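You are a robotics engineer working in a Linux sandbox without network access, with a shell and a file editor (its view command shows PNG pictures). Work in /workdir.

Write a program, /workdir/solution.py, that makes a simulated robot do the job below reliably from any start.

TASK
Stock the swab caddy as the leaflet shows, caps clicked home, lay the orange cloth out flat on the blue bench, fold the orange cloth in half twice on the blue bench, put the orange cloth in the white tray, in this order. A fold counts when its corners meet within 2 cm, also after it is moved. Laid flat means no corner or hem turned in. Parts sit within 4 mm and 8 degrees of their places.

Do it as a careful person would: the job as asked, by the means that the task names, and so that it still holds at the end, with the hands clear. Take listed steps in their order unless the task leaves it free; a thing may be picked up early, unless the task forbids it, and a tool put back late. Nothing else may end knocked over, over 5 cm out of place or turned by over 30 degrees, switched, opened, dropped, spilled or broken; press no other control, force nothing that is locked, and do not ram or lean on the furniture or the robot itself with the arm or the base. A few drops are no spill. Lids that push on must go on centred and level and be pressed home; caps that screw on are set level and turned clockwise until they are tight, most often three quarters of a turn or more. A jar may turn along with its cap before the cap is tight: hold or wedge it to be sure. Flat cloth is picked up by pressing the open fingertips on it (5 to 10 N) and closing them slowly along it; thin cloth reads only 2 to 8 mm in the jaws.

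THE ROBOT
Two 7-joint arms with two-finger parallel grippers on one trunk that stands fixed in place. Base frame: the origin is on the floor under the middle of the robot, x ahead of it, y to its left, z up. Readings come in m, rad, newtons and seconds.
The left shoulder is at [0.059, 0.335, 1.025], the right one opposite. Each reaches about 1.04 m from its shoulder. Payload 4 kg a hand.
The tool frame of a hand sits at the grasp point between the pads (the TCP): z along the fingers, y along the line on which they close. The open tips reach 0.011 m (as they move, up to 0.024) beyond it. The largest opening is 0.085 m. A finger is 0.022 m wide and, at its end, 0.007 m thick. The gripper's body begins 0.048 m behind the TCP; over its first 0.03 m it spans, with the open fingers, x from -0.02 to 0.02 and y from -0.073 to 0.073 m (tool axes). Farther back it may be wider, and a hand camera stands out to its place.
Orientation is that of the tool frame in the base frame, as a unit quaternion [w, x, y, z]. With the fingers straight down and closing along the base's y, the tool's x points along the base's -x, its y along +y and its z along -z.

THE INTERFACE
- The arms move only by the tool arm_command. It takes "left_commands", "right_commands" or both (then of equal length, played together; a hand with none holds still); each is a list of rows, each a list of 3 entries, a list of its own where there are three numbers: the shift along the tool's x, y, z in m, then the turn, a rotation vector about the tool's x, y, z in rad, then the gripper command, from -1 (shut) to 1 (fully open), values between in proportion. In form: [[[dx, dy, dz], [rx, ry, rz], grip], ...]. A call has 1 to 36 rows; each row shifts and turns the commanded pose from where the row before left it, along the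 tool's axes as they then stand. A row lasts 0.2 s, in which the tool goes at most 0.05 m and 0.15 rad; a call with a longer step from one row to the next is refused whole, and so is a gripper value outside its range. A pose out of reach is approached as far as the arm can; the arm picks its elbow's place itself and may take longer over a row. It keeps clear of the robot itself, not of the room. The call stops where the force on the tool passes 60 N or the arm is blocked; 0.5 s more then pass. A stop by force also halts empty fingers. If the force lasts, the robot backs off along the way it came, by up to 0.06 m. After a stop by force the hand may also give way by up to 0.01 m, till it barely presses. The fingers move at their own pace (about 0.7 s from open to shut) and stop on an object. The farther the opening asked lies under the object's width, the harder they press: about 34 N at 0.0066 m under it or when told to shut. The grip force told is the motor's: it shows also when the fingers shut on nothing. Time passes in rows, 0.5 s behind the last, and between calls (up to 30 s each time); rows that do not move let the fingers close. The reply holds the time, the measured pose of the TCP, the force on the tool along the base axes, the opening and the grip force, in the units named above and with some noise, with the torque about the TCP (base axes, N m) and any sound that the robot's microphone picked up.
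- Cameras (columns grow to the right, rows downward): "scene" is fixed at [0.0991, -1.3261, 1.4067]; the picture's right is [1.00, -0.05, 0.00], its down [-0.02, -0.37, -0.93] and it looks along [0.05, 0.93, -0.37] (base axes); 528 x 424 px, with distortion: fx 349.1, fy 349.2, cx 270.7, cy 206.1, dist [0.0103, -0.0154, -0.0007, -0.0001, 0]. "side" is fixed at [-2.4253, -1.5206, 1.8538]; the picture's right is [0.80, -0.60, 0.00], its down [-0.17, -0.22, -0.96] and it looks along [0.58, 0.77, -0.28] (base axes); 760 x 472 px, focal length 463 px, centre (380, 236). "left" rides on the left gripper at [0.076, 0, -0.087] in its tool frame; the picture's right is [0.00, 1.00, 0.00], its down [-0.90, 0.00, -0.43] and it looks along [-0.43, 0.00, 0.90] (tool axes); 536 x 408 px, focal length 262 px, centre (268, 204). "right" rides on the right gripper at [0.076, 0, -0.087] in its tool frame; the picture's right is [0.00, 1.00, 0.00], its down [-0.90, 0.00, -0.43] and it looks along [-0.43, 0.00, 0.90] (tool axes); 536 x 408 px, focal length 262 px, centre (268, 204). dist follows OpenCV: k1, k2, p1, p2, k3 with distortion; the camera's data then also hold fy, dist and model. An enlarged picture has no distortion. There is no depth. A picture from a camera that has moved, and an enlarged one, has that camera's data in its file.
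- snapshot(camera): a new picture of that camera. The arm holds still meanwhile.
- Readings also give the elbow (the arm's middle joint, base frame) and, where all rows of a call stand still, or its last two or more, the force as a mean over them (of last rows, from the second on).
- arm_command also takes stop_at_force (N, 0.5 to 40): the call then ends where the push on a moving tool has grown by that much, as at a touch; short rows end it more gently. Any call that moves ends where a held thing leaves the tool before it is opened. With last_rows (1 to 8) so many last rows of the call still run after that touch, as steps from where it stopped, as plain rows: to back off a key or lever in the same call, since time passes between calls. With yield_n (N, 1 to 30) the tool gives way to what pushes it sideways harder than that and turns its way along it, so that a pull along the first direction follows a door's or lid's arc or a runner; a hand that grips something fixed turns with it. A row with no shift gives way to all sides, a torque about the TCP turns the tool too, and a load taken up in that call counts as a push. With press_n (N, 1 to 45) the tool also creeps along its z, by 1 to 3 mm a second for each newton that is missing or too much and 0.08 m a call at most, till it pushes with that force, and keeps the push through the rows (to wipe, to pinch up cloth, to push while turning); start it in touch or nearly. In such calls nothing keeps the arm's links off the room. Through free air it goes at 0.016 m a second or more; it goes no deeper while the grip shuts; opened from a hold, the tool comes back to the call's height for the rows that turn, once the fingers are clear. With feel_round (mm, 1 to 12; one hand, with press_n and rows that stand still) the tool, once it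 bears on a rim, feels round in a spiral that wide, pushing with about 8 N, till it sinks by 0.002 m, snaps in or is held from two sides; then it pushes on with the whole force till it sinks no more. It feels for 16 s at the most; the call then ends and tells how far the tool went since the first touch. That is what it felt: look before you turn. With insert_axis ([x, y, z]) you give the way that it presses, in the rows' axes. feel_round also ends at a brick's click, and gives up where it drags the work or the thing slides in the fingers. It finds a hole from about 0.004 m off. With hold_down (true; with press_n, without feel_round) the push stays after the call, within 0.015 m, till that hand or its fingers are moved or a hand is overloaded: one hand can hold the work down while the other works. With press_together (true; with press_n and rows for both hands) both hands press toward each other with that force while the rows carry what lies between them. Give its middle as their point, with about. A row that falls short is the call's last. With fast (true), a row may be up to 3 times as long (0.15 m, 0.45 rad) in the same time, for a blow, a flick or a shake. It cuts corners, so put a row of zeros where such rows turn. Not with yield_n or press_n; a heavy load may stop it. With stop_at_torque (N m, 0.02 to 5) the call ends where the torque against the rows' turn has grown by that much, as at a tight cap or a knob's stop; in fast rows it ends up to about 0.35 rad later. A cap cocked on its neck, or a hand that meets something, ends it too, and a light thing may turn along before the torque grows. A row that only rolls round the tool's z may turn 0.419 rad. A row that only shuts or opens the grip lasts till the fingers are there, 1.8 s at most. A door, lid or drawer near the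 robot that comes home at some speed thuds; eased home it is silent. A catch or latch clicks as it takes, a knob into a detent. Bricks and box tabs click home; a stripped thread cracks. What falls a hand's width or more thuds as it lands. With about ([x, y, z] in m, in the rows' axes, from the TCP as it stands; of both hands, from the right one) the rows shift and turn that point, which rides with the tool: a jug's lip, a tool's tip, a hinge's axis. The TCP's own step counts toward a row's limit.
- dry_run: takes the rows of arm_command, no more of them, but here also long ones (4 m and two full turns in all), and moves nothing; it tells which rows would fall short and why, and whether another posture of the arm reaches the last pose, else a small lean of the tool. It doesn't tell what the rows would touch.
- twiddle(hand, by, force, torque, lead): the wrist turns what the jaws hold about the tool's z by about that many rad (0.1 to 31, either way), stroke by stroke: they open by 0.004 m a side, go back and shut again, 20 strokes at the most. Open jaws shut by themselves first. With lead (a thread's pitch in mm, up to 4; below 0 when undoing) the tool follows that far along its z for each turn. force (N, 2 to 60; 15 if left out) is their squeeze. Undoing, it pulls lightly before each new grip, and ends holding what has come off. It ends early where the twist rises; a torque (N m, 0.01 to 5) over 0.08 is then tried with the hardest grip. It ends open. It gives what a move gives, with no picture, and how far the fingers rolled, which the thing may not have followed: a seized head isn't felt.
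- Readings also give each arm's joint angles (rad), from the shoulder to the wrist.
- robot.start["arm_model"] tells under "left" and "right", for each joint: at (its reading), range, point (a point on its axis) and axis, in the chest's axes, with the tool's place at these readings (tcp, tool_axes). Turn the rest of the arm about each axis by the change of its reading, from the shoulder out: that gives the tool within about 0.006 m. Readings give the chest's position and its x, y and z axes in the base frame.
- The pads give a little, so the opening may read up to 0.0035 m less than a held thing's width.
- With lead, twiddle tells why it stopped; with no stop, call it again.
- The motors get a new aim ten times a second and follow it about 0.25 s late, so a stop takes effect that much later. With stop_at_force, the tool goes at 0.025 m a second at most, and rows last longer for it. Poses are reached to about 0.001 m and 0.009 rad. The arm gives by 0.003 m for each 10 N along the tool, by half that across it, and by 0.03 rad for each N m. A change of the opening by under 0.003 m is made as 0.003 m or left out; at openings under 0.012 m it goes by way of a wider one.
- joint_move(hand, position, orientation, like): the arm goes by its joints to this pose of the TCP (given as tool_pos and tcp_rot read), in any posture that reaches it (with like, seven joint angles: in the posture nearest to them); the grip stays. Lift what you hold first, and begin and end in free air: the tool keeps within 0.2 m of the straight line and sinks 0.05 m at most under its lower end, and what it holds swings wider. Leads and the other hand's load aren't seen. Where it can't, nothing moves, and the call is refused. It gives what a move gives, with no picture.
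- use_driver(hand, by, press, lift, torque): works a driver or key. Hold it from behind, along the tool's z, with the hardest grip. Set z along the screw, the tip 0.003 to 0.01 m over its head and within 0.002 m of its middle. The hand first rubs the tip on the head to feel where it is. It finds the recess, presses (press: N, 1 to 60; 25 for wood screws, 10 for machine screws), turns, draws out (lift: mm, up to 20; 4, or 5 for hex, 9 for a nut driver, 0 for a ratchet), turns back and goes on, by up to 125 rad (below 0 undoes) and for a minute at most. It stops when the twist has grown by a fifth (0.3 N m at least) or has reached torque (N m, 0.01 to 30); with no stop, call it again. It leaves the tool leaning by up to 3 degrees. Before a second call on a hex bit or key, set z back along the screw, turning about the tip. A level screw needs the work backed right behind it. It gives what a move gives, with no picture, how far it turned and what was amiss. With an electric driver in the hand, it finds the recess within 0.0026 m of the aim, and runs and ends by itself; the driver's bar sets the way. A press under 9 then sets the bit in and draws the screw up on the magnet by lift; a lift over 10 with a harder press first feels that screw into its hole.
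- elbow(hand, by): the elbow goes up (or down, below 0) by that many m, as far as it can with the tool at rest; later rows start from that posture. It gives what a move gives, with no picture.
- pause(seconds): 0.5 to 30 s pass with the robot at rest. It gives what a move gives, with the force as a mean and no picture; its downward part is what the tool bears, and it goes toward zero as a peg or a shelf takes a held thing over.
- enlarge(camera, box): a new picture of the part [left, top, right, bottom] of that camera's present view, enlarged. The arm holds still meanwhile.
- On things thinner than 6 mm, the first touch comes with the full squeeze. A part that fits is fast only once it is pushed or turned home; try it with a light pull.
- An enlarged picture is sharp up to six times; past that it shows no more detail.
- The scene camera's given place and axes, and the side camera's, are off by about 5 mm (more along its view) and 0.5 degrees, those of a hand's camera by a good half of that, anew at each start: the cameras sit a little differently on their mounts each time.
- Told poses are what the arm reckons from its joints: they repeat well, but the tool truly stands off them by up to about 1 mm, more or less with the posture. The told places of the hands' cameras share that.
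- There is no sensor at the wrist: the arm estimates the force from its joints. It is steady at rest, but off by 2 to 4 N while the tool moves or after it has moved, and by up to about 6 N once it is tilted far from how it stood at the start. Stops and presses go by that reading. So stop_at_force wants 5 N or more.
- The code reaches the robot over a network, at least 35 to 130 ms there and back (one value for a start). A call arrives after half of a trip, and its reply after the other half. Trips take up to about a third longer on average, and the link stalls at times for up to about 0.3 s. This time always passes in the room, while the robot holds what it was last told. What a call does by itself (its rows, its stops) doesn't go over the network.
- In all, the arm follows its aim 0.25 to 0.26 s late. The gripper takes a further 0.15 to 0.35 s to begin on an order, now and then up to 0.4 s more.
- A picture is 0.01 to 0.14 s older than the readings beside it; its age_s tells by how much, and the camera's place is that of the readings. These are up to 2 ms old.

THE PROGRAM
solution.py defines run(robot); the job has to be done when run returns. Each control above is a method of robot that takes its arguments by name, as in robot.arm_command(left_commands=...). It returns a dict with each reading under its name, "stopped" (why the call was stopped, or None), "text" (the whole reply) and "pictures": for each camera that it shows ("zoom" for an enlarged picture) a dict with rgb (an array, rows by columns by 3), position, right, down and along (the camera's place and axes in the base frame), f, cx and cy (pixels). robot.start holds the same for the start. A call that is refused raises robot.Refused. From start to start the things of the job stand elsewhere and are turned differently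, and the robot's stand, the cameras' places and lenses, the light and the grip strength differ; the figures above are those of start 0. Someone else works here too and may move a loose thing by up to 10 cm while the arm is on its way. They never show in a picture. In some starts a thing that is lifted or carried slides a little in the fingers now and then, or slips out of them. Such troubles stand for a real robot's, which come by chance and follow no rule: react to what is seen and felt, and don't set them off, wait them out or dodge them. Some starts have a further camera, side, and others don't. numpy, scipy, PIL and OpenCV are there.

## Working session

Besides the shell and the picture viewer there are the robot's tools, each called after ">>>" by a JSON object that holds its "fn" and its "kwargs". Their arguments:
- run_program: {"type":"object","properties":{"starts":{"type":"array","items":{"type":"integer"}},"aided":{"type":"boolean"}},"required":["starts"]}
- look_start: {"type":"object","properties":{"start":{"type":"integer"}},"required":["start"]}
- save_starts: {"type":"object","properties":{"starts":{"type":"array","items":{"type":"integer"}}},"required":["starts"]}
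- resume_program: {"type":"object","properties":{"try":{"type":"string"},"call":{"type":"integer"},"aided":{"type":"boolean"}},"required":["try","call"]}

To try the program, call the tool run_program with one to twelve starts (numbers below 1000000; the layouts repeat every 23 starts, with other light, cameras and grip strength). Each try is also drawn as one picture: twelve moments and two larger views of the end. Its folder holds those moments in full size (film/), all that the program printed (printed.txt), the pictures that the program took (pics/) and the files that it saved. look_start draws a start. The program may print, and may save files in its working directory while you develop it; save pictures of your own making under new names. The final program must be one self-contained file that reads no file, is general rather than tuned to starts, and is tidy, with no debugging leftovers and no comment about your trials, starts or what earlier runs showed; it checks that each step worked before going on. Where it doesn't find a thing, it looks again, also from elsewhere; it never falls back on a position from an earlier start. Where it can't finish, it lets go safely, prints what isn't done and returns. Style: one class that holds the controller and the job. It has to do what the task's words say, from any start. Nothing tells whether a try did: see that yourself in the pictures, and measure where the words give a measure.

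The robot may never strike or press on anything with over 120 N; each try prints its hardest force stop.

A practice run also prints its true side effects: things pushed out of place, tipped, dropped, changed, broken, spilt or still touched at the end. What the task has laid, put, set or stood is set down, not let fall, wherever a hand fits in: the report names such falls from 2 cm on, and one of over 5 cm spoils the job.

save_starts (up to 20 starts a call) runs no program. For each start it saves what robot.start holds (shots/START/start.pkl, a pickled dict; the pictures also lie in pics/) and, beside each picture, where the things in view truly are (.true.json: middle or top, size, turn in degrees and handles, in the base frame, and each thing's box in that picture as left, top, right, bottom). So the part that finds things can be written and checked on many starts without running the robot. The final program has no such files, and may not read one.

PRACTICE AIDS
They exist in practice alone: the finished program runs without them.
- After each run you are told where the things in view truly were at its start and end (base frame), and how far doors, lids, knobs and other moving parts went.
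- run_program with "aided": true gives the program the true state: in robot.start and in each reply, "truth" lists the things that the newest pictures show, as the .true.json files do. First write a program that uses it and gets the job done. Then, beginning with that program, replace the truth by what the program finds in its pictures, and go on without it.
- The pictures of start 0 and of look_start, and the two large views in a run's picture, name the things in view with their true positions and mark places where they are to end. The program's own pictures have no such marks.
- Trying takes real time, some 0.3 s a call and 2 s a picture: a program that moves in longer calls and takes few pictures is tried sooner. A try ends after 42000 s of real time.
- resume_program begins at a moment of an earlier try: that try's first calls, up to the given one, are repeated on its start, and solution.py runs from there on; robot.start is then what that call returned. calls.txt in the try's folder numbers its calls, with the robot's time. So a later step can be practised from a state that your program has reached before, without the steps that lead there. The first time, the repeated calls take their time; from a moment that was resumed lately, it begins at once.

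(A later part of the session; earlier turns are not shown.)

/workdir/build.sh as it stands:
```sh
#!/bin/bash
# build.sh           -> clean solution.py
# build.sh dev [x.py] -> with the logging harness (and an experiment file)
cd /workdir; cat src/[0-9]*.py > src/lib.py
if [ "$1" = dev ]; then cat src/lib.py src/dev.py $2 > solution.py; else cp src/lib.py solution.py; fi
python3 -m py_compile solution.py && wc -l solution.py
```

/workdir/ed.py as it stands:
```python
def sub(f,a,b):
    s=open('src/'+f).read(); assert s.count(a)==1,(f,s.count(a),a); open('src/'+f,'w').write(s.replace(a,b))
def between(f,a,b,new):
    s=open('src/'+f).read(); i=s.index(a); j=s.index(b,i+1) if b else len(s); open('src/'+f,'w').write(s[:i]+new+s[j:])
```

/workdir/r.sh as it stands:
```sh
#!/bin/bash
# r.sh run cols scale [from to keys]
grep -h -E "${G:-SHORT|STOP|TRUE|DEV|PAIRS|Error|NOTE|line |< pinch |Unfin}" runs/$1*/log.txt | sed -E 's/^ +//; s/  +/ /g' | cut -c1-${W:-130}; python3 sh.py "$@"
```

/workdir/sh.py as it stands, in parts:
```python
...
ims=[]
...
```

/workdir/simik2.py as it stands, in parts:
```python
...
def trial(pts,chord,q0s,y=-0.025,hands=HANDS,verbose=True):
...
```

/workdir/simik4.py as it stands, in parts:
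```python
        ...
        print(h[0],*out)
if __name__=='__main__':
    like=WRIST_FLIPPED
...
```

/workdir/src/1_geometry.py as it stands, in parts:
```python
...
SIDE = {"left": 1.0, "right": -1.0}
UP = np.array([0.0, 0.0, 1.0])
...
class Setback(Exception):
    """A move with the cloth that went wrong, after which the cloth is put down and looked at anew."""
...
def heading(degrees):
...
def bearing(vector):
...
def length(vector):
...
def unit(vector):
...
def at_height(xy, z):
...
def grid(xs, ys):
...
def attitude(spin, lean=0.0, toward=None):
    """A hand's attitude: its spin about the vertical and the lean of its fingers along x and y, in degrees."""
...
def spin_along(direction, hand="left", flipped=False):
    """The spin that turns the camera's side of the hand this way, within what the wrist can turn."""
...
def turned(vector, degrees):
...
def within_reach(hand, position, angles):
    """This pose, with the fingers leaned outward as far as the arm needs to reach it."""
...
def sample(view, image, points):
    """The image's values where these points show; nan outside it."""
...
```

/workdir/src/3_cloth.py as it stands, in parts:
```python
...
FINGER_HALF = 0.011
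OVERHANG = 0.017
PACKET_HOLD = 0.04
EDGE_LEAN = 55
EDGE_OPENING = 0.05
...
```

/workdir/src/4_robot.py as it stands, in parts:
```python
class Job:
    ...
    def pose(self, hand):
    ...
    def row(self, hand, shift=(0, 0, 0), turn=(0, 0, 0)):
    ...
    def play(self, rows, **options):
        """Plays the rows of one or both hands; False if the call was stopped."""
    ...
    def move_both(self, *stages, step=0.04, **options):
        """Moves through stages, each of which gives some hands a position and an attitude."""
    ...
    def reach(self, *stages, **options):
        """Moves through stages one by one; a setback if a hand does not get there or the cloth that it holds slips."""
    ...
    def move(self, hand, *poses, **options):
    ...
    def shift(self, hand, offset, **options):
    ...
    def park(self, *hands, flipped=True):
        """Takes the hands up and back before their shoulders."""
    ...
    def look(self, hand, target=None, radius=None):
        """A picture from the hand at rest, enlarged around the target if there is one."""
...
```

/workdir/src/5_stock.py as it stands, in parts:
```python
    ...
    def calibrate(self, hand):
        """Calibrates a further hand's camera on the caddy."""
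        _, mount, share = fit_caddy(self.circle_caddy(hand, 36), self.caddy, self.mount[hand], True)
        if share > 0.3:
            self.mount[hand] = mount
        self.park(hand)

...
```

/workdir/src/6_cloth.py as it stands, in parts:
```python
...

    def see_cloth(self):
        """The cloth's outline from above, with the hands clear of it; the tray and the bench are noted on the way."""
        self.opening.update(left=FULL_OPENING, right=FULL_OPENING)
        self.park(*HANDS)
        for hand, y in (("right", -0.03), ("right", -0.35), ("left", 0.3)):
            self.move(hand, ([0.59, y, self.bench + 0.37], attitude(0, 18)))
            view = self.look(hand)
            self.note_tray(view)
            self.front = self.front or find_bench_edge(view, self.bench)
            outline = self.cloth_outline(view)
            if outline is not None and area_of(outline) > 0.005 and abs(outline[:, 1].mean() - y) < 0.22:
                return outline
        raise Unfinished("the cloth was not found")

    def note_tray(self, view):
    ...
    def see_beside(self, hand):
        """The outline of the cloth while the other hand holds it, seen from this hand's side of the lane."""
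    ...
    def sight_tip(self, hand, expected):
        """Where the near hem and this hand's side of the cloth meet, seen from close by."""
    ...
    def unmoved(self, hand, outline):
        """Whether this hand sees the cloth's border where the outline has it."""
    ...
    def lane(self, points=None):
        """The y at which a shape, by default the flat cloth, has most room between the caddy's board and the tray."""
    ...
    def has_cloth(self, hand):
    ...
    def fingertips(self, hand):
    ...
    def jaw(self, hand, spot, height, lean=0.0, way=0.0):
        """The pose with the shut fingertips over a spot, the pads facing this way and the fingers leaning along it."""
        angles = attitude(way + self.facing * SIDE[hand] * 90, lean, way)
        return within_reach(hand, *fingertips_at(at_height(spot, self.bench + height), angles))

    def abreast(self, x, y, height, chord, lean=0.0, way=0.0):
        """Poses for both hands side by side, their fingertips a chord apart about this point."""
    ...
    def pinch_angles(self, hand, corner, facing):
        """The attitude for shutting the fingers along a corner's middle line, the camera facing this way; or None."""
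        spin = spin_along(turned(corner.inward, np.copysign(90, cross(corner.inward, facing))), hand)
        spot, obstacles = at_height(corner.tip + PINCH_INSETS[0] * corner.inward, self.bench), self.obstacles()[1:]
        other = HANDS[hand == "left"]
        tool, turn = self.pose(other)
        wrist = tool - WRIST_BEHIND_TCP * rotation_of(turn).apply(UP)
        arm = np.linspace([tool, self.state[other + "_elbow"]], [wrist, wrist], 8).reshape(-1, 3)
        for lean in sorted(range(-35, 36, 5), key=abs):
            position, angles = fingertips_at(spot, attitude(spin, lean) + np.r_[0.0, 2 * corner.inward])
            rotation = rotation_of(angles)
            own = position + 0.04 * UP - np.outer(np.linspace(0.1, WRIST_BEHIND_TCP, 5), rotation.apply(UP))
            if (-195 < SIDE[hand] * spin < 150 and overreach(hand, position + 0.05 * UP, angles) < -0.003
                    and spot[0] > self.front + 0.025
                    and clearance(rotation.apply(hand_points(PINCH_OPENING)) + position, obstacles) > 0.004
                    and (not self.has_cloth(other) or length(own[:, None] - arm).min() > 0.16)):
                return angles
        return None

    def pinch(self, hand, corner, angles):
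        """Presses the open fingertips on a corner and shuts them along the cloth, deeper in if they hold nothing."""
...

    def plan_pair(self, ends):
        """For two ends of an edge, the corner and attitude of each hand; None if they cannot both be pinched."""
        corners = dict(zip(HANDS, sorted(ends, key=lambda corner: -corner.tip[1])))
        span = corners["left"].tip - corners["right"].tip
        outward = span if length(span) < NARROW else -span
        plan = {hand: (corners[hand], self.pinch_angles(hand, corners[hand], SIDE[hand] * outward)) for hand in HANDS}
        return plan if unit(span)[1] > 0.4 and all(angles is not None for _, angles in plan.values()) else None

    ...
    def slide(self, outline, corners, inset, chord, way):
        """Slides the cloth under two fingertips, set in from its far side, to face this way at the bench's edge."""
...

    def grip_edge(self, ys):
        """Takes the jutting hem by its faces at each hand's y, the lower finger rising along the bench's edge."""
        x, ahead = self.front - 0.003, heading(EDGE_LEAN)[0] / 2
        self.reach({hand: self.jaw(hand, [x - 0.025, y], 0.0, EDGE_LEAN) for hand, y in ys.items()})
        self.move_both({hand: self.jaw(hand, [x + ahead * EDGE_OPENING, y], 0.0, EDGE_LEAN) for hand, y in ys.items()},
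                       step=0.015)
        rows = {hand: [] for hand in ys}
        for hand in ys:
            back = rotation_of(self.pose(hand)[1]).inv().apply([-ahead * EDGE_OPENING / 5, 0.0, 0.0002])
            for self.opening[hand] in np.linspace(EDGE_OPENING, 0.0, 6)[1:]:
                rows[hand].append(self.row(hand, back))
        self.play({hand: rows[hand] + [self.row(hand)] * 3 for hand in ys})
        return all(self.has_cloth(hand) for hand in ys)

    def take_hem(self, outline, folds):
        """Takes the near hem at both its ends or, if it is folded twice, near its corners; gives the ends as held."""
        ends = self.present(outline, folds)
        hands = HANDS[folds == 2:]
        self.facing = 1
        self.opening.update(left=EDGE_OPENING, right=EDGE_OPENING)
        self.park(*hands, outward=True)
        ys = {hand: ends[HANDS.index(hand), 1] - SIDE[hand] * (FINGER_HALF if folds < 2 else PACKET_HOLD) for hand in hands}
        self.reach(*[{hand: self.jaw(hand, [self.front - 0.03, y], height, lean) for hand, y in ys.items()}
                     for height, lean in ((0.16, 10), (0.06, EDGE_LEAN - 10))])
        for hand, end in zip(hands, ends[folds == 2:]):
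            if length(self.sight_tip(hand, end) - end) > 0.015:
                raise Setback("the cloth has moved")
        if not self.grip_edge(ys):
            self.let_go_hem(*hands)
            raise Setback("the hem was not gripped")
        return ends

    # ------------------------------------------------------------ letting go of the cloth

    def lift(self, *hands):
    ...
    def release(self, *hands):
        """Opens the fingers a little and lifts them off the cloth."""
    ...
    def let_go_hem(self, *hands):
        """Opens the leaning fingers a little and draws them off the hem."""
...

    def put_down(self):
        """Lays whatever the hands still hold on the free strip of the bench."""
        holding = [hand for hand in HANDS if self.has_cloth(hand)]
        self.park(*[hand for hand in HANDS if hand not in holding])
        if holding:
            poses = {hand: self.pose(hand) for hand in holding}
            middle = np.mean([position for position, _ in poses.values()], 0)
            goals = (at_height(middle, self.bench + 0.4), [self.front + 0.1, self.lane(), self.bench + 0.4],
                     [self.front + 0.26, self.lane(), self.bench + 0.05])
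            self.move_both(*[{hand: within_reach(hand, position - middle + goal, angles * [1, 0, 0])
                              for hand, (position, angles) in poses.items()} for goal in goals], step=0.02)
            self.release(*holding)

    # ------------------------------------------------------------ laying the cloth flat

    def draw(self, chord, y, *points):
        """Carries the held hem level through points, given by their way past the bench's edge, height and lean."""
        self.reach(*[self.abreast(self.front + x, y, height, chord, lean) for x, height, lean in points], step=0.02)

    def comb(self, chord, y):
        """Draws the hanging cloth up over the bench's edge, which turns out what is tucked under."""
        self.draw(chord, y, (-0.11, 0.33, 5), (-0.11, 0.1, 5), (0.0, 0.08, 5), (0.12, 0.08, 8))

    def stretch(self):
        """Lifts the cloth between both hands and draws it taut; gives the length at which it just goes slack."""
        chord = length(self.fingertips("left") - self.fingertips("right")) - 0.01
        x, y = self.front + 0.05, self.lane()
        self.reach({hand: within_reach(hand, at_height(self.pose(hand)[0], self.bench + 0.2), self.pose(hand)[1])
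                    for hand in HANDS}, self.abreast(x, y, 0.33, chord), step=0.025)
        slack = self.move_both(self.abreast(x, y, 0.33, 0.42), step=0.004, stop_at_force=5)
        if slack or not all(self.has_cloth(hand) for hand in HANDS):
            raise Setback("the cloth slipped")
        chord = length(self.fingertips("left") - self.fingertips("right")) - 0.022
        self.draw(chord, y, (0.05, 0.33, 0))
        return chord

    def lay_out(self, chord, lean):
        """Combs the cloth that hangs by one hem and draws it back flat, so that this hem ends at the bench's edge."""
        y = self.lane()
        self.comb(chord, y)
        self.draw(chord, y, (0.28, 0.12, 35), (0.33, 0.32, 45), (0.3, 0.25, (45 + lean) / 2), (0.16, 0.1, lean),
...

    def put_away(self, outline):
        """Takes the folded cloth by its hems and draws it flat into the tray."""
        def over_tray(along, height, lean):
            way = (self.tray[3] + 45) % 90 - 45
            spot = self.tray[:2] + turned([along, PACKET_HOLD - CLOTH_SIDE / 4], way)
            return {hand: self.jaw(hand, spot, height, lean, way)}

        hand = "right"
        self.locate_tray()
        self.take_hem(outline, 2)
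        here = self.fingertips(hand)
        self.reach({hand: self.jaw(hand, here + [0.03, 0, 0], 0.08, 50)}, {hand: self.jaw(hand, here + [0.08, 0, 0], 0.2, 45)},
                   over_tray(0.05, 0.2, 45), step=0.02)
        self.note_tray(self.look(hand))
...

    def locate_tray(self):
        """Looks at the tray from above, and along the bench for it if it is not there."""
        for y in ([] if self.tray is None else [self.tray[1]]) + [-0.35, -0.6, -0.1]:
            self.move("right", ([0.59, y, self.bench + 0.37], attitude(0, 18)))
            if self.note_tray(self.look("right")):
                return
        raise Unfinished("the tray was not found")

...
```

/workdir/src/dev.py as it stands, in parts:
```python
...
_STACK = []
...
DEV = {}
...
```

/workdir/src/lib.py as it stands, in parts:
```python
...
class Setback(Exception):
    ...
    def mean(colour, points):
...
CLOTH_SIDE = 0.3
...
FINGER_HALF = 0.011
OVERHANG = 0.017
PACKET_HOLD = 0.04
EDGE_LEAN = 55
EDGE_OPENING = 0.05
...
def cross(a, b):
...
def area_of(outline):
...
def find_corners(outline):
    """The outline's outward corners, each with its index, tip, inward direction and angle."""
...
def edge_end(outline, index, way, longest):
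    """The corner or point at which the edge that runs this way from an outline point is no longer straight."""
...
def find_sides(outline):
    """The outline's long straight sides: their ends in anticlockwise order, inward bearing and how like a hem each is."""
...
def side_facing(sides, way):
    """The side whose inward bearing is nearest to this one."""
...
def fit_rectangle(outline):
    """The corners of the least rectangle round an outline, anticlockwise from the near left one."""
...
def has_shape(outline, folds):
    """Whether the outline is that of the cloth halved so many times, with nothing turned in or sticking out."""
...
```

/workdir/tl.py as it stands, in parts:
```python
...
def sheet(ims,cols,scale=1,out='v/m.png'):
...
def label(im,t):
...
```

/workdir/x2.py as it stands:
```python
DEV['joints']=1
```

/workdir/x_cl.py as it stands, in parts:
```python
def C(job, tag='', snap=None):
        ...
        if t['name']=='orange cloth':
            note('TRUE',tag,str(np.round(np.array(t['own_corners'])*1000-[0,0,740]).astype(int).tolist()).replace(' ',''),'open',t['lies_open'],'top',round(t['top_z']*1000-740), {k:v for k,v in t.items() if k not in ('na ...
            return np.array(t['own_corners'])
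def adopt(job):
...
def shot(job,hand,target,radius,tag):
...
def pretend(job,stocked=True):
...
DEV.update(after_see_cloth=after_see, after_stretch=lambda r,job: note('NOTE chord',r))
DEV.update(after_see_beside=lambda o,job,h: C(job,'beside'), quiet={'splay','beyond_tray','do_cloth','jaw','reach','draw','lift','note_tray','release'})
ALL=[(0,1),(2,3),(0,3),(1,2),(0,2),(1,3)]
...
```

```bash
cd /workdir && python3 - <<'E'
from ed import *
sub('6_cloth.py','angles = attitude(way + self.facing * SIDE[hand] * 90, lean, way)','angles = attitude(way + SIDE[hand] * 90, lean, way)')
sub('6_cloth.py','''        spin = spin_along(turned(corner.inward, np.copysign(90, cross(corner.inward, facing))), hand)''',
'''        spin = spin_along(turned(corner.inward, np.copysign(90, cross(corner.inward, facing))), hand, True)''')
sub('6_cloth.py','-195 < SIDE[hand] * spin < 150 and','-15 < SIDE[hand] * spin < 270 and')
between('6_cloth.py','    def plan_pair','    def grip_edge','''    def slide(self, outline, hem, folds):
        """Slides the cloth under two fingertips, set on its fold or about its middle, toward jutting with this hem."""
        turn, chord = np.clip(-hem.way, -95, 95), 0.12 if folds == 2 else 0.18
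        middle = fit_rectangle(outline).mean(0)
        spot, now = middle, -turn / 2
        if folds:
            crease = side_facing(find_sides(outline), hem.way - 90 * folds)
            spot, now = crease.ends.mean(0) + 0.01 * heading(crease.way), crease.way % 360 - 180
        goal = self.front - OVERHANG + (middle - hem.ends.mean(0)) @ heading(hem.way)
        path = []
        for x, angle in np.linspace([middle[0], 0], [goal, turn], 2 + int(abs(turn) / 10))[1:]:
            y = self.lane(turned(outline[::4] - middle, angle) + [x, 0])
            path.append(([x, y] + turned(spot - middle, angle), now + angle))
        self.park("right")
        self.opening.update(left=0.0, right=0.0)
        self.reach(*[self.abreast(*spot, height, chord, 0, now) for height in (0.14, 0.03)])
        if not all(self.unmoved(hand, outline) for hand in HANDS):
            raise Setback("the cloth has moved")
        self.move_both(self.abreast(*spot, 0.006, chord, 0, now), step=0.012)
        self.play({hand: [self.row(hand)] * 5 for hand in HANDS}, press_n=6)
        height = np.mean([self.fingertips(hand)[2] for hand in HANDS]) - self.bench
        self.move_both(*[self.abreast(*point, height, chord, 0, angle) for point, angle in path], step=0.015, press_n=6)
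        self.lift(*HANDS)
        return hem.way + turn

    def present(self, outline, way, folds):
        """Slides the cloth till the hem that faces this way juts over the bench's edge; gives that hem's ends."""
        for _ in range(6):
            hem = side_facing(find_sides(outline), way)
            y = hem.ends[:, 1].mean()
            if (abs(hem.way) < 10 and np.abs(self.front - hem.ends[:, 0] - OVERHANG).max() < 0.0055
                    and abs(self.lane(outline[::4] - [0, y]) - y) < 0.025):
                return hem.ends
            way = self.slide(outline, hem, folds)
            outline = self.see_cloth()
        raise Setback("the cloth did not come to the bench's edge")

''')
between('6_cloth.py','    def take_hem','    # ------------------------------------------------------------ letting go','''    def take_hem(self, ends, inset, hands=HANDS):
        """Takes the jutting hem this far in from its ends."""
        ends = {hand: end for hand, end in zip(HANDS, ends) if hand in hands}
        ys = {hand: end[1] - SIDE[hand] * inset for hand, end in ends.items()}
        self.opening.update(left=EDGE_OPENING, right=EDGE_OPENING)
        self.park("right")
        self.reach(*[{hand: self.jaw(hand, [self.front - 0.03, y], height, lean) for hand, y in ys.items()}
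                     for height, lean in ((0.16, 10), (0.06, EDGE_LEAN - 10))])
        if any(length(self.sight_tip(hand, end) - end) > 0.02 for hand, end in ends.items()):
            raise Setback("the cloth has moved")
        if not self.grip_edge(ys):
            self.let_go_hem(*hands)
            raise Setback("the hem was not gripped")

    def hang(self, ends, inset):
        """Lifts the cloth by its jutting hem and combs it; gives how far apart the fingertips are and how deep in."""
        self.take_hem(ends, inset)
        depth = np.mean([self.fingertips(hand)[0] for hand in HANDS]) - ends[:, 0].mean()
        chord = ends[0, 1] - ends[1, 1] - 2 * inset
        self.draw(chord, (0.02, 0.1, 40), (0.0, 0.33, 15))
        self.comb(chord)
        return chord, depth

''')
between('6_cloth.py','    def put_down','    def put_away','''    def put_down(self):
        """Trails whatever the hands still hold along the free strip of the bench and lets go of it."""
        holding = [hand for hand in HANDS if self.has_cloth(hand)]
        self.park(*[hand for hand in HANDS if hand not in holding])
        if holding:
            poses = {hand: self.pose(hand) for hand in holding}
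            middle = np.mean([position for position, _ in poses.values()], 0)
            goals = (at_height(middle, self.bench + 0.4), [self.front + 0.05, self.lane(), self.bench + 0.4],
                     [self.front + 0.3, self.lane(), self.bench + 0.05])
            self.move_both(*[{hand: within_reach(hand, position - middle + goal, angles * [1, 0, 0])
                              for hand, (position, angles) in poses.items()} for goal in goals], step=0.02)
            self.release(*holding)

    # ------------------------------------------------------------ laying the cloth flat

    def draw(self, chord, *points):
        """Carries the held hem level along the lane, through points given by way past the edge, height and lean."""
        self.reach(*[self.abreast(self.front + x, self.lane(), height, chord, lean) for x, height, lean in points], step=0.02)

    def comb(self, chord):
        """Draws the hanging cloth up over the bench's edge, which turns out what is tucked under."""
        self.draw(chord, (-0.11, 0.33, 5), (-0.11, 0.1, 5), (0.0, 0.08, 5), (0.12, 0.08, 8))

    def stretch(self):
        """Lifts the pinched cloth between both hands, draws it taut and combs it; gives how far apart they are."""
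        chord = length(self.fingertips("left") - self.fingertips("right")) - 0.02
        self.reach({hand: within_reach(hand, at_height(self.pose(hand)[0], self.bench + 0.2), self.pose(hand)[1])
                    for hand in HANDS}, step=0.025)
        self.draw(chord, (0.05, 0.33, 0))
        self.move_both(self.abreast(self.front + 0.05, self.lane(), 0.33, 0.42), step=0.004, stop_at_force=5)
        if not all(self.has_cloth(hand) for hand in HANDS):
            raise Setback("the cloth slipped")
        chord = length(self.fingertips("left") - self.fingertips("right")) - 0.028
        self.draw(chord, (0.05, 0.33, 0))
        self.comb(chord)
        return chord

    def lay_back(self, chord, lean):
        """Lifts the combed cloth and draws it back flat, so that the held hem ends at the bench's edge."""
        self.draw(chord, (0.28, 0.12, 35), (0.33, 0.32, 45), (0.3, 0.25, (45 + lean) / 2), (0.16, 0.1, lean),
                  (0.04, 0.02, lean), (-0.004, 0.003, lean))
        self.let_go_hem(*HANDS)

    def spread(self, lead):
        """Lays down the cloth but for the leading hand's corner, takes the next corner and lays it out by these two."""
        chord, other = self.stretch(), HANDS[lead == "left"]
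        way = -SIDE[lead] * np.degrees(np.arccos(min(0.27 / chord, 1.0)))
        end = self.front + CLOTH_SIDE + 0.01 - chord / 2 * abs(heading(way)[1])
        self.reach(self.abreast(end - 0.01, self.lane(), 0.05, chord, 20, way),
                   self.abreast(end, self.lane(), 0.04, chord - 0.02, 20, way), step=0.02)
        self.release(other)
        held = self.fingertips(lead)[:2]
        corners = [corner for corner in find_corners(self.see_beside(other))
                   if abs(corner.angle - 90) < 20 and 0.2 < length(corner.tip - held) < CLOTH_SIDE + 0.02]
        corner = max(corners, key=lambda corner: SIDE[lead] * corner.tip[1], default=None)
        angles = corner and self.pinch_angles(other, corner, corner.tip - held)
        if angles is None:
            self.shift(lead, [0.01, 0.0, -0.02])
            return self.release(lead)
        self.pinch(other, corner, angles)
        self.lay_back(self.stretch(), 25)

    def open_up(self, outline):
        """Trails the heap out from its sharpest corner, takes an edge near the far end and spreads it between them."""
        self.park(*HANDS)
        trials = ((hand, corner, self.pinch_angles(hand, corner, facing))
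                  for corner in sorted(find_corners(outline), key=lambda corner: corner.angle)
                  for hand in HANDS for facing in np.array([[-1, 0], [1, 0]]))
        hand, corner, angles = next((trial for trial in trials if trial[2] is not None), (None, None, None))
        self.pinch(hand, corner, angles)
        other, side = HANDS[hand == "left"], SIDE[hand]
        self.reach({hand: within_reach(hand, self.pose(hand)[0] + 0.14 * UP, angles)},
                   *[{hand: self.jaw(hand, [self.front + 0.138, self.lane() + side * aside], height)}
                     for aside, height in ((-0.08, 0.44), (-0.04, 0.37), (0.22, 0.15))], step=0.02)
        outline = self.see_beside(other)
        corner = edge_end(outline, np.argmin(side * outline[:, 1]), -int(side), 0.11)
        self.pinch(other, corner, self.pinch_angles(other, corner, np.array([0, -side])))
        self.spread(hand)

    def lay_flat(self, outline):
        """One round of laying the cloth out: by its best hem if it lies mostly open, else by pinching it."""
        hem = min(find_sides(outline), key=lambda side: side.flaw + abs(side.way) / 9000, default=None)
        if area_of(outline) < 0.6 * CLOTH_SIDE ** 2 or hem is None or hem.flaw > 0.12 or self.combings == 4:
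            self.combings = 0
            return self.open_up(outline)
        chord, _ = self.hang(self.present(outline, hem.way, 0), FINGER_HALF if hem.flaw < 0.03 else 0.035)
        self.combings += 1
        if self.combings != 2:
            return self.lay_back(chord, 50)
        self.draw(chord, (0.3, 0.05, 10), (0.33, 0.02, 10))
        self.release(*HANDS)

    # ------------------------------------------------------------ folding the cloth and putting it away

    def fold(self, outline, folds):
        """Folds the cloth in half: trails the far hem onto the bench and brings the held one back on top of it."""
        sides = [side for side in find_sides(outline) if not folds or length(side.ends[0] - side.ends[1]) < 0.2]
        chord, depth = self.hang(self.present(outline, side_facing(sides, -45 * folds).way, folds), FINGER_HALF)
        self.draw(chord, (0.28, 0.09, 25), (0.23, 0.12, 25), (0.17, 0.12, 30), (0.115, 0.085, 40))
        ends = [self.sight_tip(hand, np.array([self.front + 0.05, self.lane() + SIDE[hand] * (chord / 2 + FINGER_HALF)]))
                for hand in HANDS]
        way = bearing(ends[0] - ends[1]) - 90
        goal = np.mean(ends, 0) + (depth + 0.002 + 0.005 * folds) * heading(way)
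        self.reach(self.abreast(*goal + 0.02 * heading(way), 0.045, chord, 50, way),
                   self.abreast(*goal, 0.014 + 0.003 * folds, chord, EDGE_LEAN, way), step=0.012)
        self.let_go_hem(*HANDS)

''')
sub('6_cloth.py','''        self.locate_tray()
        self.take_hem(outline, 2)
''','''        self.locate_tray()
        self.take_hem(self.present(outline, 0, 2), PACKET_HOLD, [hand])
''')
sub('6_cloth.py','''            self.move(hand, ([0.59, y, self.bench + 0.37], attitude(0, 18)))
            view = self.look(hand)
            self.note_tray(view)
''','''            view = self.overview(hand, y)
            self.note_tray(view)
''')
sub('6_cloth.py','''            self.move("right", ([0.59, y, self.bench + 0.37], attitude(0, 18)))
            if self.note_tray(self.look("right")):
''','''            if self.note_tray(self.overview("right", y)):
''')
sub('6_cloth.py','''    def see_cloth(self):''','''    def overview(self, hand, y):
        """A picture from high above this part of the bench."""
        self.move(hand, ([0.59, y, self.bench + 0.37], attitude(SIDE[hand] * max(SIDE[hand] * y - 0.1, 0) * 70, 18, 0)))
        return self.look(hand)

    def see_cloth(self):''')
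E
grep -n "facing\b\|outward=\|self.park\|by_hem" src/[456]*.py | cut -c1-150
cat > x1.py <<'E'
def main(job):
    pretend(job,False); adopt(job)
    for _ in range(DEV['rounds']):
        o=job.see_cloth()
        if has_shape(o,0): break
        try: job.lay_flat(o)
        except Setback: job.put_down()
    else: o=job.see_cloth()
    _STACK.append('end'); job.look('right',at_height(o.mean(0),0.74),0.18)
DEV.update(main=main,rounds=2,first=76)
E
sed -i "s/quiet={'splay',/quiet={'splay','overview',/" x_cl.py; sed -i 's/        self.park(hand)$/        self.park(hand, flipped=False)/' src/5_stock.py; grep -n -E "#7[3-9] " runs/054_start7/log.txt | cut -c1-80; ./build.sh dev "x_cl.py x1.py x2.py"
```

```text
src/5_stock.py:42:        self.park(hand)
src/6_cloth.py:22:        self.park(*HANDS)
src/6_cloth.py:99:        """The pose with the shut fingertips over a spot, the pads facing this way and the fingers leaning along it."""
src/6_cloth.py:108:    def pinch_angles(self, hand, corner, facing):
src/6_cloth.py:109:        """The attitude for shutting the fingers along a corner's middle line, the camera facing this way; or None."""
src/6_cloth.py:110:        spin = spin_along(turned(corner.inward, np.copysign(90, cross(corner.inward, facing))), hand, True)
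src/6_cloth.py:158:            crease = side_facing(find_sides(outline), hem.way - 90 * folds)
src/6_cloth.py:165:        self.park("right")
src/6_cloth.py:180:            hem = side_facing(find_sides(outline), way)
src/6_cloth.py:208:        self.park("right")
src/6_cloth.py:249:        self.park(*[hand for hand in HANDS if hand not in holding])
src/6_cloth.py:310:        self.park(*HANDS)
src/6_cloth.py:311:        trials = ((hand, corner, self.pinch_angles(hand, corner, facing))
src/6_cloth.py:313:                  for hand in HANDS for facing in np.array([[-1, 0], [1, 0]]))
src/6_cloth.py:343:        chord, depth = self.hang(self.present(outline, side_facing(sides, -45 * folds).way, folds), FINGER_HALF)
112:          #73 t154.3 l [0.4672, 0.1371, 0.9245] F[1.4, 0.7, -0.1] op 0.0129 
119:  #74 t156.0 l [0.4673, 0.138, 0.9601] F[0.4, -0.1, 0.6] op 0.0847 r [0.4668
121:    #75 t159.0 l [0.4801, 0.3, 1.0207] F[1.4, 0.5, 0.5] op 0.0847  
124:    #76 t162.0 r [0.48, -0.3003, 1.0201] F[-0.2, 1.1, -1.4] op 0.0851  
126:  #77 t164.9 r [0.5882, -0.0297, 1.1104] F[-0.2, 0.3, -1.2] op 0.0851  
127:  #79 pic 0079_see_cloth
1642 solution.py
```

>>> {"fn": "resume_program", "kwargs": {"try": "054_start7", "call": 76, "aided": true}}

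```text
start 7: the program ran to its end; ended at 497 s after 185 calls; force stops 0; side effects: none; picture: runs/055_start7/film.png
truly, at the start (base frame, m): alcohol spray middle [0.685, 0.375, 0.799], turned -90.0 degrees; swab tube middle [0.6, 0.375, 0.785], turned -90.0 degrees; swab tube middle [0.6, 0.325, 0.785], turned -90.0 degrees; inspection torch middle [0.685, 0.25, 0.79], turned -90.0 degrees; die brush middle [0.689, 0.19, 0.754], turned -90.0 degrees; test strip vial middle [0.733, 0.33, 0.776], turned -90.0 degrees; spray cap middle [0.685, 0.312, 0.762], turned -90.0 degrees; orange cloth middle [0.744, -0.082, 0.761], its own corners [[0.823, -0.037, 0.741], [0.801, -0.122, 0.741], [0.766, -0.117, 0.79], [0.71, 0.017, 0.744]], 22% lying open; blue bench top [0.81, 0.05, 0.74], turned -90.0 degrees; white tray top [0.764, -0.3, 0.744], turned -129.0 degrees; cloth tray middle [0.764, -0.3, 0.752], turned -129.0 degrees
truly, at the end (base frame, m): alcohol spray middle [0.685, 0.375, 0.799], turned -90.0 degrees; swab tube middle [0.6, 0.375, 0.785], turned -90.0 degrees; swab tube middle [0.6, 0.325, 0.785], turned -90.0 degrees; inspection torch middle [0.685, 0.25, 0.79], turned -90.0 degrees; die brush middle [0.689, 0.19, 0.754], turned -90.0 degrees; test strip vial middle [0.733, 0.33, 0.776], turned -90.0 degrees; spray cap middle [0.685, 0.312, 0.762], turned -90.0 degrees; test swab middle [0.6, 0.257, 0.786], turned -90.0 degrees; test swab middle [0.603, 0.204, 0.786], turned -90.0 degrees; orange cloth middle [0.584, -0.014, 0.729], its own corners [[0.511, 0.102, 0.646], [0.497, -0.183, 0.684], [0.745, -0.134, 0.744], [0.686, 0.151, 0.762]], 77% lying open; blue bench top [0.81, 0.05, 0.74], turned -90.0 degrees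; white tray top [0.764, -0.3, 0.744], turned -129.0 degrees; caddy board middle [0.71, 0.29, 0.769], turned -90.0 degrees; swab caddy middle [0.81, 0.29, 0.765], turned -90.0 degrees
```

```bash
cd /workdir; cat > pl.py <<'E'
import sys; from tl import *
def plan(d,c=(0.66,-0.03),r=0.24,s=0.0015):
    v=d['view']; t=np.arange(-r,r,s); P=at_height(grid(c[0]-t,c[1]-t),0.742)
    im=np.uint8(np.nan_to_num(sample(v,v.rgb,P)).reshape(len(t),len(t),3))
    for tr in d['truth'] or []:
        for k,q in enumerate(tr.get('own_corners',[])):
            p=np.int32([(c[1]+r-q[1])/s,(c[0]+r-q[0])/s]); cv2.putText(im,str(k),p+[4,12],0,0.45,(200,0,0),1); cv2.circle(im,p,2,(255,0,0),-1)
    return im
if __name__=='__main__':
    fs=sorted(glob.glob(f'runs/{sys.argv[1]}*/*see_*.pkl'))
    if len(sys.argv)>4: fs=[f for f in fs if int(sys.argv[4])<=int(f.split('/')[-1][:4])<=int(sys.argv[5])]
    sheet([label(plan(ld(f)),f.split('_start')[1][:-4].replace('_see','')) for f in fs],int(sys.argv[2]),float(sys.argv[3]))
E
G="SHORT|STOP|TRUE|NOTE|< (present|sight_tip|grip_edge|slide)|> lay_back|line " W=130 ./r.sh 055 4 0.6 | cut -c1-150; python3 pl.py 055 5 0.8
```

```text
TRUE seen [[501,-134,-4],[788,-101,1],[737,27,3],[487,94,-13]] open 0.77 top 18 
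NOTE area 0.700 sides [258. 289. 258. 289.] gaps [20. 6. 14. 44.] front 0.514 lane 0.009
< slide 1.865
TRUE seen [[496,127,-12],[507,-161,1],[638,-118,3],[727,130,22]] open 0.8 top 28 
NOTE area 0.741 sides [289. 258. 289. 258.] gaps [12. 6. 51. 7.] front 0.514 lane 0.009
< slide 0
TRUE seen [[497,128,-15],[499,-162,-1],[630,-122,3],[725,124,22]] open 0.8 top 28 
NOTE area 0.732 sides [291. 253. 291. 253.] gaps [11. 5. 50. 7.] front 0.514 lane 0.009
< present [[ 0.5004 0.1286] [ 0.5014 -0.1617]]
< sight_tip [0.4819 0.1358]
< sight_tip [ 0.4907 -0.1617]
< grip_edge True
> lay_back 0.2683 50
TRUE seen [[509,152,-20],[497,-138,-4],[794,-122,4],[769,163,26]] open 0.98 top 26 
NOTE area 0.906 sides [294. 292. 294. 292.] gaps [24. 5. 3. 4.] front 0.514 lane 0.009
< slide 0
TRUE seen [[507,136,-24],[494,-156,-6],[790,-134,4],[758,155,22]] open 0.96 top 22 
NOTE area 0.875 sides [293. 291. 293. 291.] gaps [30. 6. 3. 5.] front 0.514 lane 0.009
< slide 0
TRUE seen [[509,126,-36],[492,-165,-10],[786,-133,4],[745,154,22]] open 0.93 top 22 
NOTE area 0.845 sides [293. 287. 293. 287.] gaps [40. 6. 3. 4.] front 0.514 lane 0.009
< slide 0
TRUE seen [[509,116,-51],[494,-173,-20],[779,-131,4],[728,154,22]] open 0.89 top 22 
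NOTE area 0.802 sides [293. 275. 293. 275.] gaps [44. 6. 4. 5.] front 0.514 lane 0.009
< slide 0
TRUE seen [[509,112,-66],[496,-177,-31],[768,-132,4],[715,154,22]] open 0.85 top 22 
NOTE area 0.760 sides [293. 261. 293. 261.] gaps [46. 5. 3. 4.] front 0.514 lane 0.009
< slide 0
TRUE seen [[511,107,-80],[495,-180,-42],[757,-132,4],[700,153,22]] open 0.81 top 22 
NOTE area 0.722 sides [293. 249. 293. 249.] gaps [48. 4. 2. 4.] front 0.514 lane 0.009
< slide 0
TRUE seen [[511,102,-94],[497,-183,-56],[745,-134,4],[686,151,22]] open 0.77 top 22 
NOTE area 0.681 sides [293. 236. 293. 236.] gaps [49. 3. 3. 5.] front 0.514 lane 0.009
NOTE Setback the cloth did not come to the bench's edge
TRUE seen [[511,102,-94],[497,-183,-56],[745,-134,4],[686,151,22]] open 0.77 top 22 
NOTE area 0.679 sides [293. 235. 293. 235.] gaps [49. 3. 3. 5.] front 0.514 lane 0.009
```

View /workdir/v/m.png

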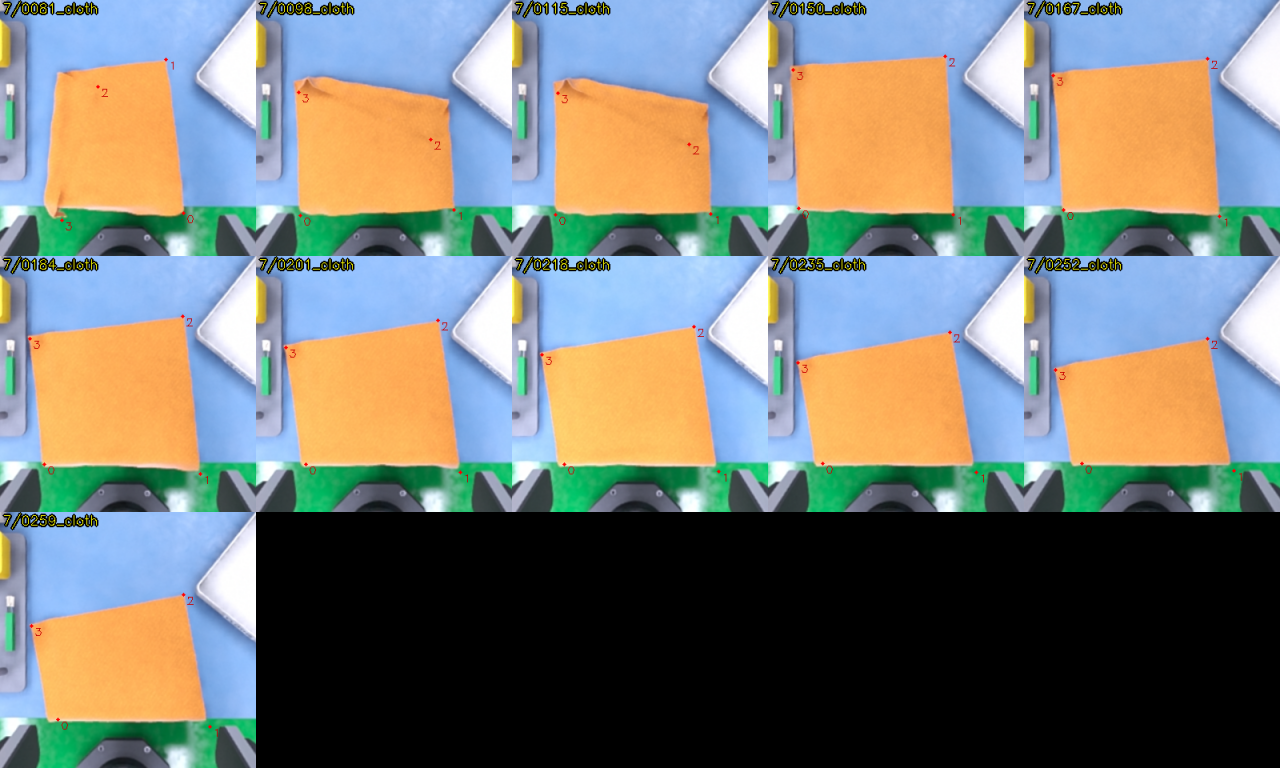

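```bash
cd /workdir && python3 - <<'E'
from ed import *
sub('6_cloth.py','''    def slide(self, outline, hem, folds):
        """Slides the cloth under two fingertips, set on its fold or about its middle, toward jutting with this hem."""
''','''    def slide(self, outline, hem, folds, past_edge):
        """Slides the cloth under two fingertips till this hem is the near one, so far past the edge; gives its ends."""
''')
sub('6_cloth.py','goal = self.front - OVERHANG + (middle','goal = self.front + past_edge + (middle')
sub('6_cloth.py','''        return hem.way + turn
''','''        return [x, y] + turned(hem.ends - middle, turn)
''')
between('6_cloth.py','        for _ in range(6):\n            hem = side_facing','        raise Setback("the cloth did not come','''        for _ in range(6):
            hem = side_facing(find_sides(outline), way)
            if abs(hem.way) < 15 and hem.ends[:, 0].min() > self.front + 0.006:
                return self.slide(outline, hem, folds, -OVERHANG)
            left, right = self.slide(outline, hem, folds, MARGIN)
            outline, way = self.see_cloth(), bearing(turned(right - left, 90))
''')
sub('6_cloth.py','''        """Takes the jutting hem this far in from its ends."""''','''        """Takes the jutting hem this far in from its ends; gives how deep it lies between the fingers."""''')
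sub('6_cloth.py','''        self.opening.update(left=EDGE_OPENING, right=EDGE_OPENING)
        self.park("right")
''','''        self.opening.update(left=EDGE_OPENING, right=EDGE_OPENING)
        self.park(*HANDS)
''')
sub('6_cloth.py','''        if any(length(self.sight_tip(hand, end) - end) > 0.02 for hand, end in ends.items()):
            raise Setback("the cloth has moved")
''','''        tips = np.array([self.sight_tip(hand, end) for hand, end in ends.items()])
        if length(tips - list(ends.values())).max() > 0.025:
            raise Setback("the cloth has moved")
''')
sub('6_cloth.py','''            raise Setback("the hem was not gripped")
''','''            raise Setback("the hem was not gripped")
        return np.mean([self.fingertips(hand)[0] for hand in hands]) - tips[:, 0].mean()
''')
sub('6_cloth.py','''        self.take_hem(ends, inset)
        depth = np.mean([self.fingertips(hand)[0] for hand in HANDS]) - ends[:, 0].mean()
        chord = ends[0, 1] - ends[1, 1] - 2 * inset
''','''        chord, depth = ends[0, 1] - ends[1, 1] - 2 * inset, self.take_hem(ends, inset)
''')
sub('6_cloth.py','(depth + 0.002 + 0.005 * folds)','(depth - 0.002 + 0.005 * folds)')
sub('6_cloth.py','''draws it back flat, so that the held hem ends at the bench's edge."""
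        self.draw(chord, (0.28, 0.12, 35), (0.33, 0.32, 45), (0.3, 0.25, (45 + lean) / 2), (0.16, 0.1, lean),
                  (0.04, 0.02, lean), (-0.004, 0.003, lean))''','''draws it back flat, so that the held hem ends near the bench's edge."""
        self.draw(chord, (0.3, 0.12, 35), (0.37, 0.32, 45), (0.34, 0.25, (45 + lean) / 2), (0.2, 0.1, lean),
                  (0.08, 0.022, lean), (MARGIN + 0.02, 0.012, lean))''')
sub('3_cloth.py','OVERHANG = 0.017\n','OVERHANG = 0.017\nMARGIN = 0.025\n')
E
cat > x1.py <<'E'
def tip(job,k,tag):
    job.robot.enlarge(camera='scene',box=[350,165,450,265]); c=C(job,tag); return c
def main(job):
    pretend(job,False); adopt(job); job.flipped.update(left=True,right=True); job.front=0.51
    o=job.see_cloth(); job.slide(o,side_facing(find_sides(o),0),0,0.04); o=job.see_cloth()
    c=C(job); job.park(*HANDS); job.opening.update(left=0.0,right=0.0)
    mid=c.mean(0)[:2]; d=unit(c[3,:2]-mid); ideal=mid+0.212*d; w=bearing(d)
    job.reach(*[{'right':job.jaw('right',mid-0.05*d,z)} for z in (0.1,0.006)]); job.play({'right':[job.row('right')]*5},press_n=8,hold_down=True)
    at=lambda s,z: {'left':job.jaw('left',ideal+s*d,z,0,w-90)}
    job.reach(at(-0.07,0.1),at(-0.07,0.005)); job.reach(at(-0.015,0.004),step=0.01); tip(job,3,'wiped down')
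    job.reach(at(-0.015,0.05)); tip(job,3,'after wipe')
    job.reach(at(-0.05,0.04),at(-0.05,0.005),at(-0.018,0.004),step=0.01); job.play({'left':[job.row('left')]*5},press_n=10); job.robot.pause(seconds=20); tip(job,3,'pressed')
    job.reach(at(-0.018,0.05)); tip(job,3,'after press 20s'); shot(job,'left',at_height(ideal,0.74),0.06,'c3')
    job.lift('right'); job.park(*HANDS)
    # pinch c2 briefly
    for hold in (1,30):
        o=job.see_cloth(); c=C(job); job.park(*HANDS); k=min(find_corners(o),key=lambda q: length(q.tip-c[2,:2]))
        job.pinch('right',k,job.pinch_angles('right',k,np.array([0,-1]))); job.shift('right',0.03*UP); job.robot.pause(seconds=hold); tip(job,2,'held'); job.shift('right',-0.035*UP); job.release('right'); tip(job,2,'released after %d'%hold); shot(job,'right',c[2],0.06,'c2')
DEV.update(main=main,first=147)
E
grep -E "#14[4-9] " runs/055*/log.txt | cut -c1-70; ./build.sh dev "x_cl.py x1.py"
```

```text
      #144 t297.7 l [0.4616, 0.1431, 0.9191] F[0.9, 1.1, -0.5] op 0.01
  #145 t299.2 l [0.461, 0.1434, 0.9594] F[0.0, 0.9, -0.2] op 0.0851 r 
    #146 t302.5 l [0.4805, 0.3002, 1.0201] F[1.0, 0.3, 1.4] op 0.0851 
    #147 t305.9 r [0.4801, -0.2998, 1.0197] F[0.4, -0.1, -1.0] op 0.08
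  #148 t309.1 r [0.5903, -0.0303, 1.109] F[-0.5, -0.4, -1.0] op 0.0851
1649 solution.py
```

>>> {"fn": "resume_program", "kwargs": {"try": "055_start7", "call": 147, "aided": true}}

```text
start 7: the program ran to its end; ended at 320 s after 11 calls; force stops 0; side effects: cad cloth on the floor; picture: runs/056_start7/film.png
truly, at the start (base frame, m): alcohol spray middle [0.685, 0.375, 0.799], turned -90.0 degrees; swab tube middle [0.6, 0.375, 0.785], turned -90.0 degrees; swab tube middle [0.6, 0.325, 0.785], turned -90.0 degrees; inspection torch middle [0.685, 0.25, 0.79], turned -90.0 degrees; die brush middle [0.689, 0.19, 0.754], turned -90.0 degrees; test strip vial middle [0.733, 0.33, 0.776], turned -90.0 degrees; spray cap middle [0.685, 0.312, 0.762], turned -90.0 degrees; orange cloth middle [0.744, -0.082, 0.761], its own corners [[0.823, -0.037, 0.741], [0.801, -0.122, 0.741], [0.766, -0.117, 0.79], [0.71, 0.017, 0.744]], 22% lying open; blue bench top [0.81, 0.05, 0.74], turned -90.0 degrees; white tray top [0.764, -0.3, 0.744], turned -129.0 degrees; cloth tray middle [0.764, -0.3, 0.752], turned -129.0 degrees
truly, at the end (base frame, m): alcohol spray middle [0.685, 0.375, 0.799], turned -90.0 degrees; swab tube middle [0.6, 0.375, 0.785], turned -90.0 degrees; swab tube middle [0.6, 0.325, 0.785], turned -90.0 degrees; inspection torch middle [0.685, 0.25, 0.79], turned -90.0 degrees; die brush middle [0.689, 0.19, 0.754], turned -90.0 degrees; test strip vial middle [0.733, 0.33, 0.776], turned -90.0 degrees; spray cap middle [0.685, 0.312, 0.762], turned -90.0 degrees; test swab middle [0.6, 0.257, 0.786], turned -90.0 degrees; test swab middle [0.603, 0.204, 0.786], turned -90.0 degrees; orange cloth middle [0.492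, 0.053, 0.01], its own corners [[0.376, 0.148, 0.002], [0.47, -0.05, 0.001], [0.569, -0.088, 0.003], [0.527, 0.19, 0.028]], 37% lying open; blue bench top [0.81, 0.05, 0.74], turned -90.0 degrees; white tray top [0.764, -0.3, 0.744], turned -129.0 degrees; caddy board middle [0.71, 0.29, 0.769], turned -90.0 degrees; cloth tray middle [0.764, -0.3, 0.752], turned -129.0 degrees; swab caddy middle [0.81, 0.29, 0.765], turned -90.0 degrees
```

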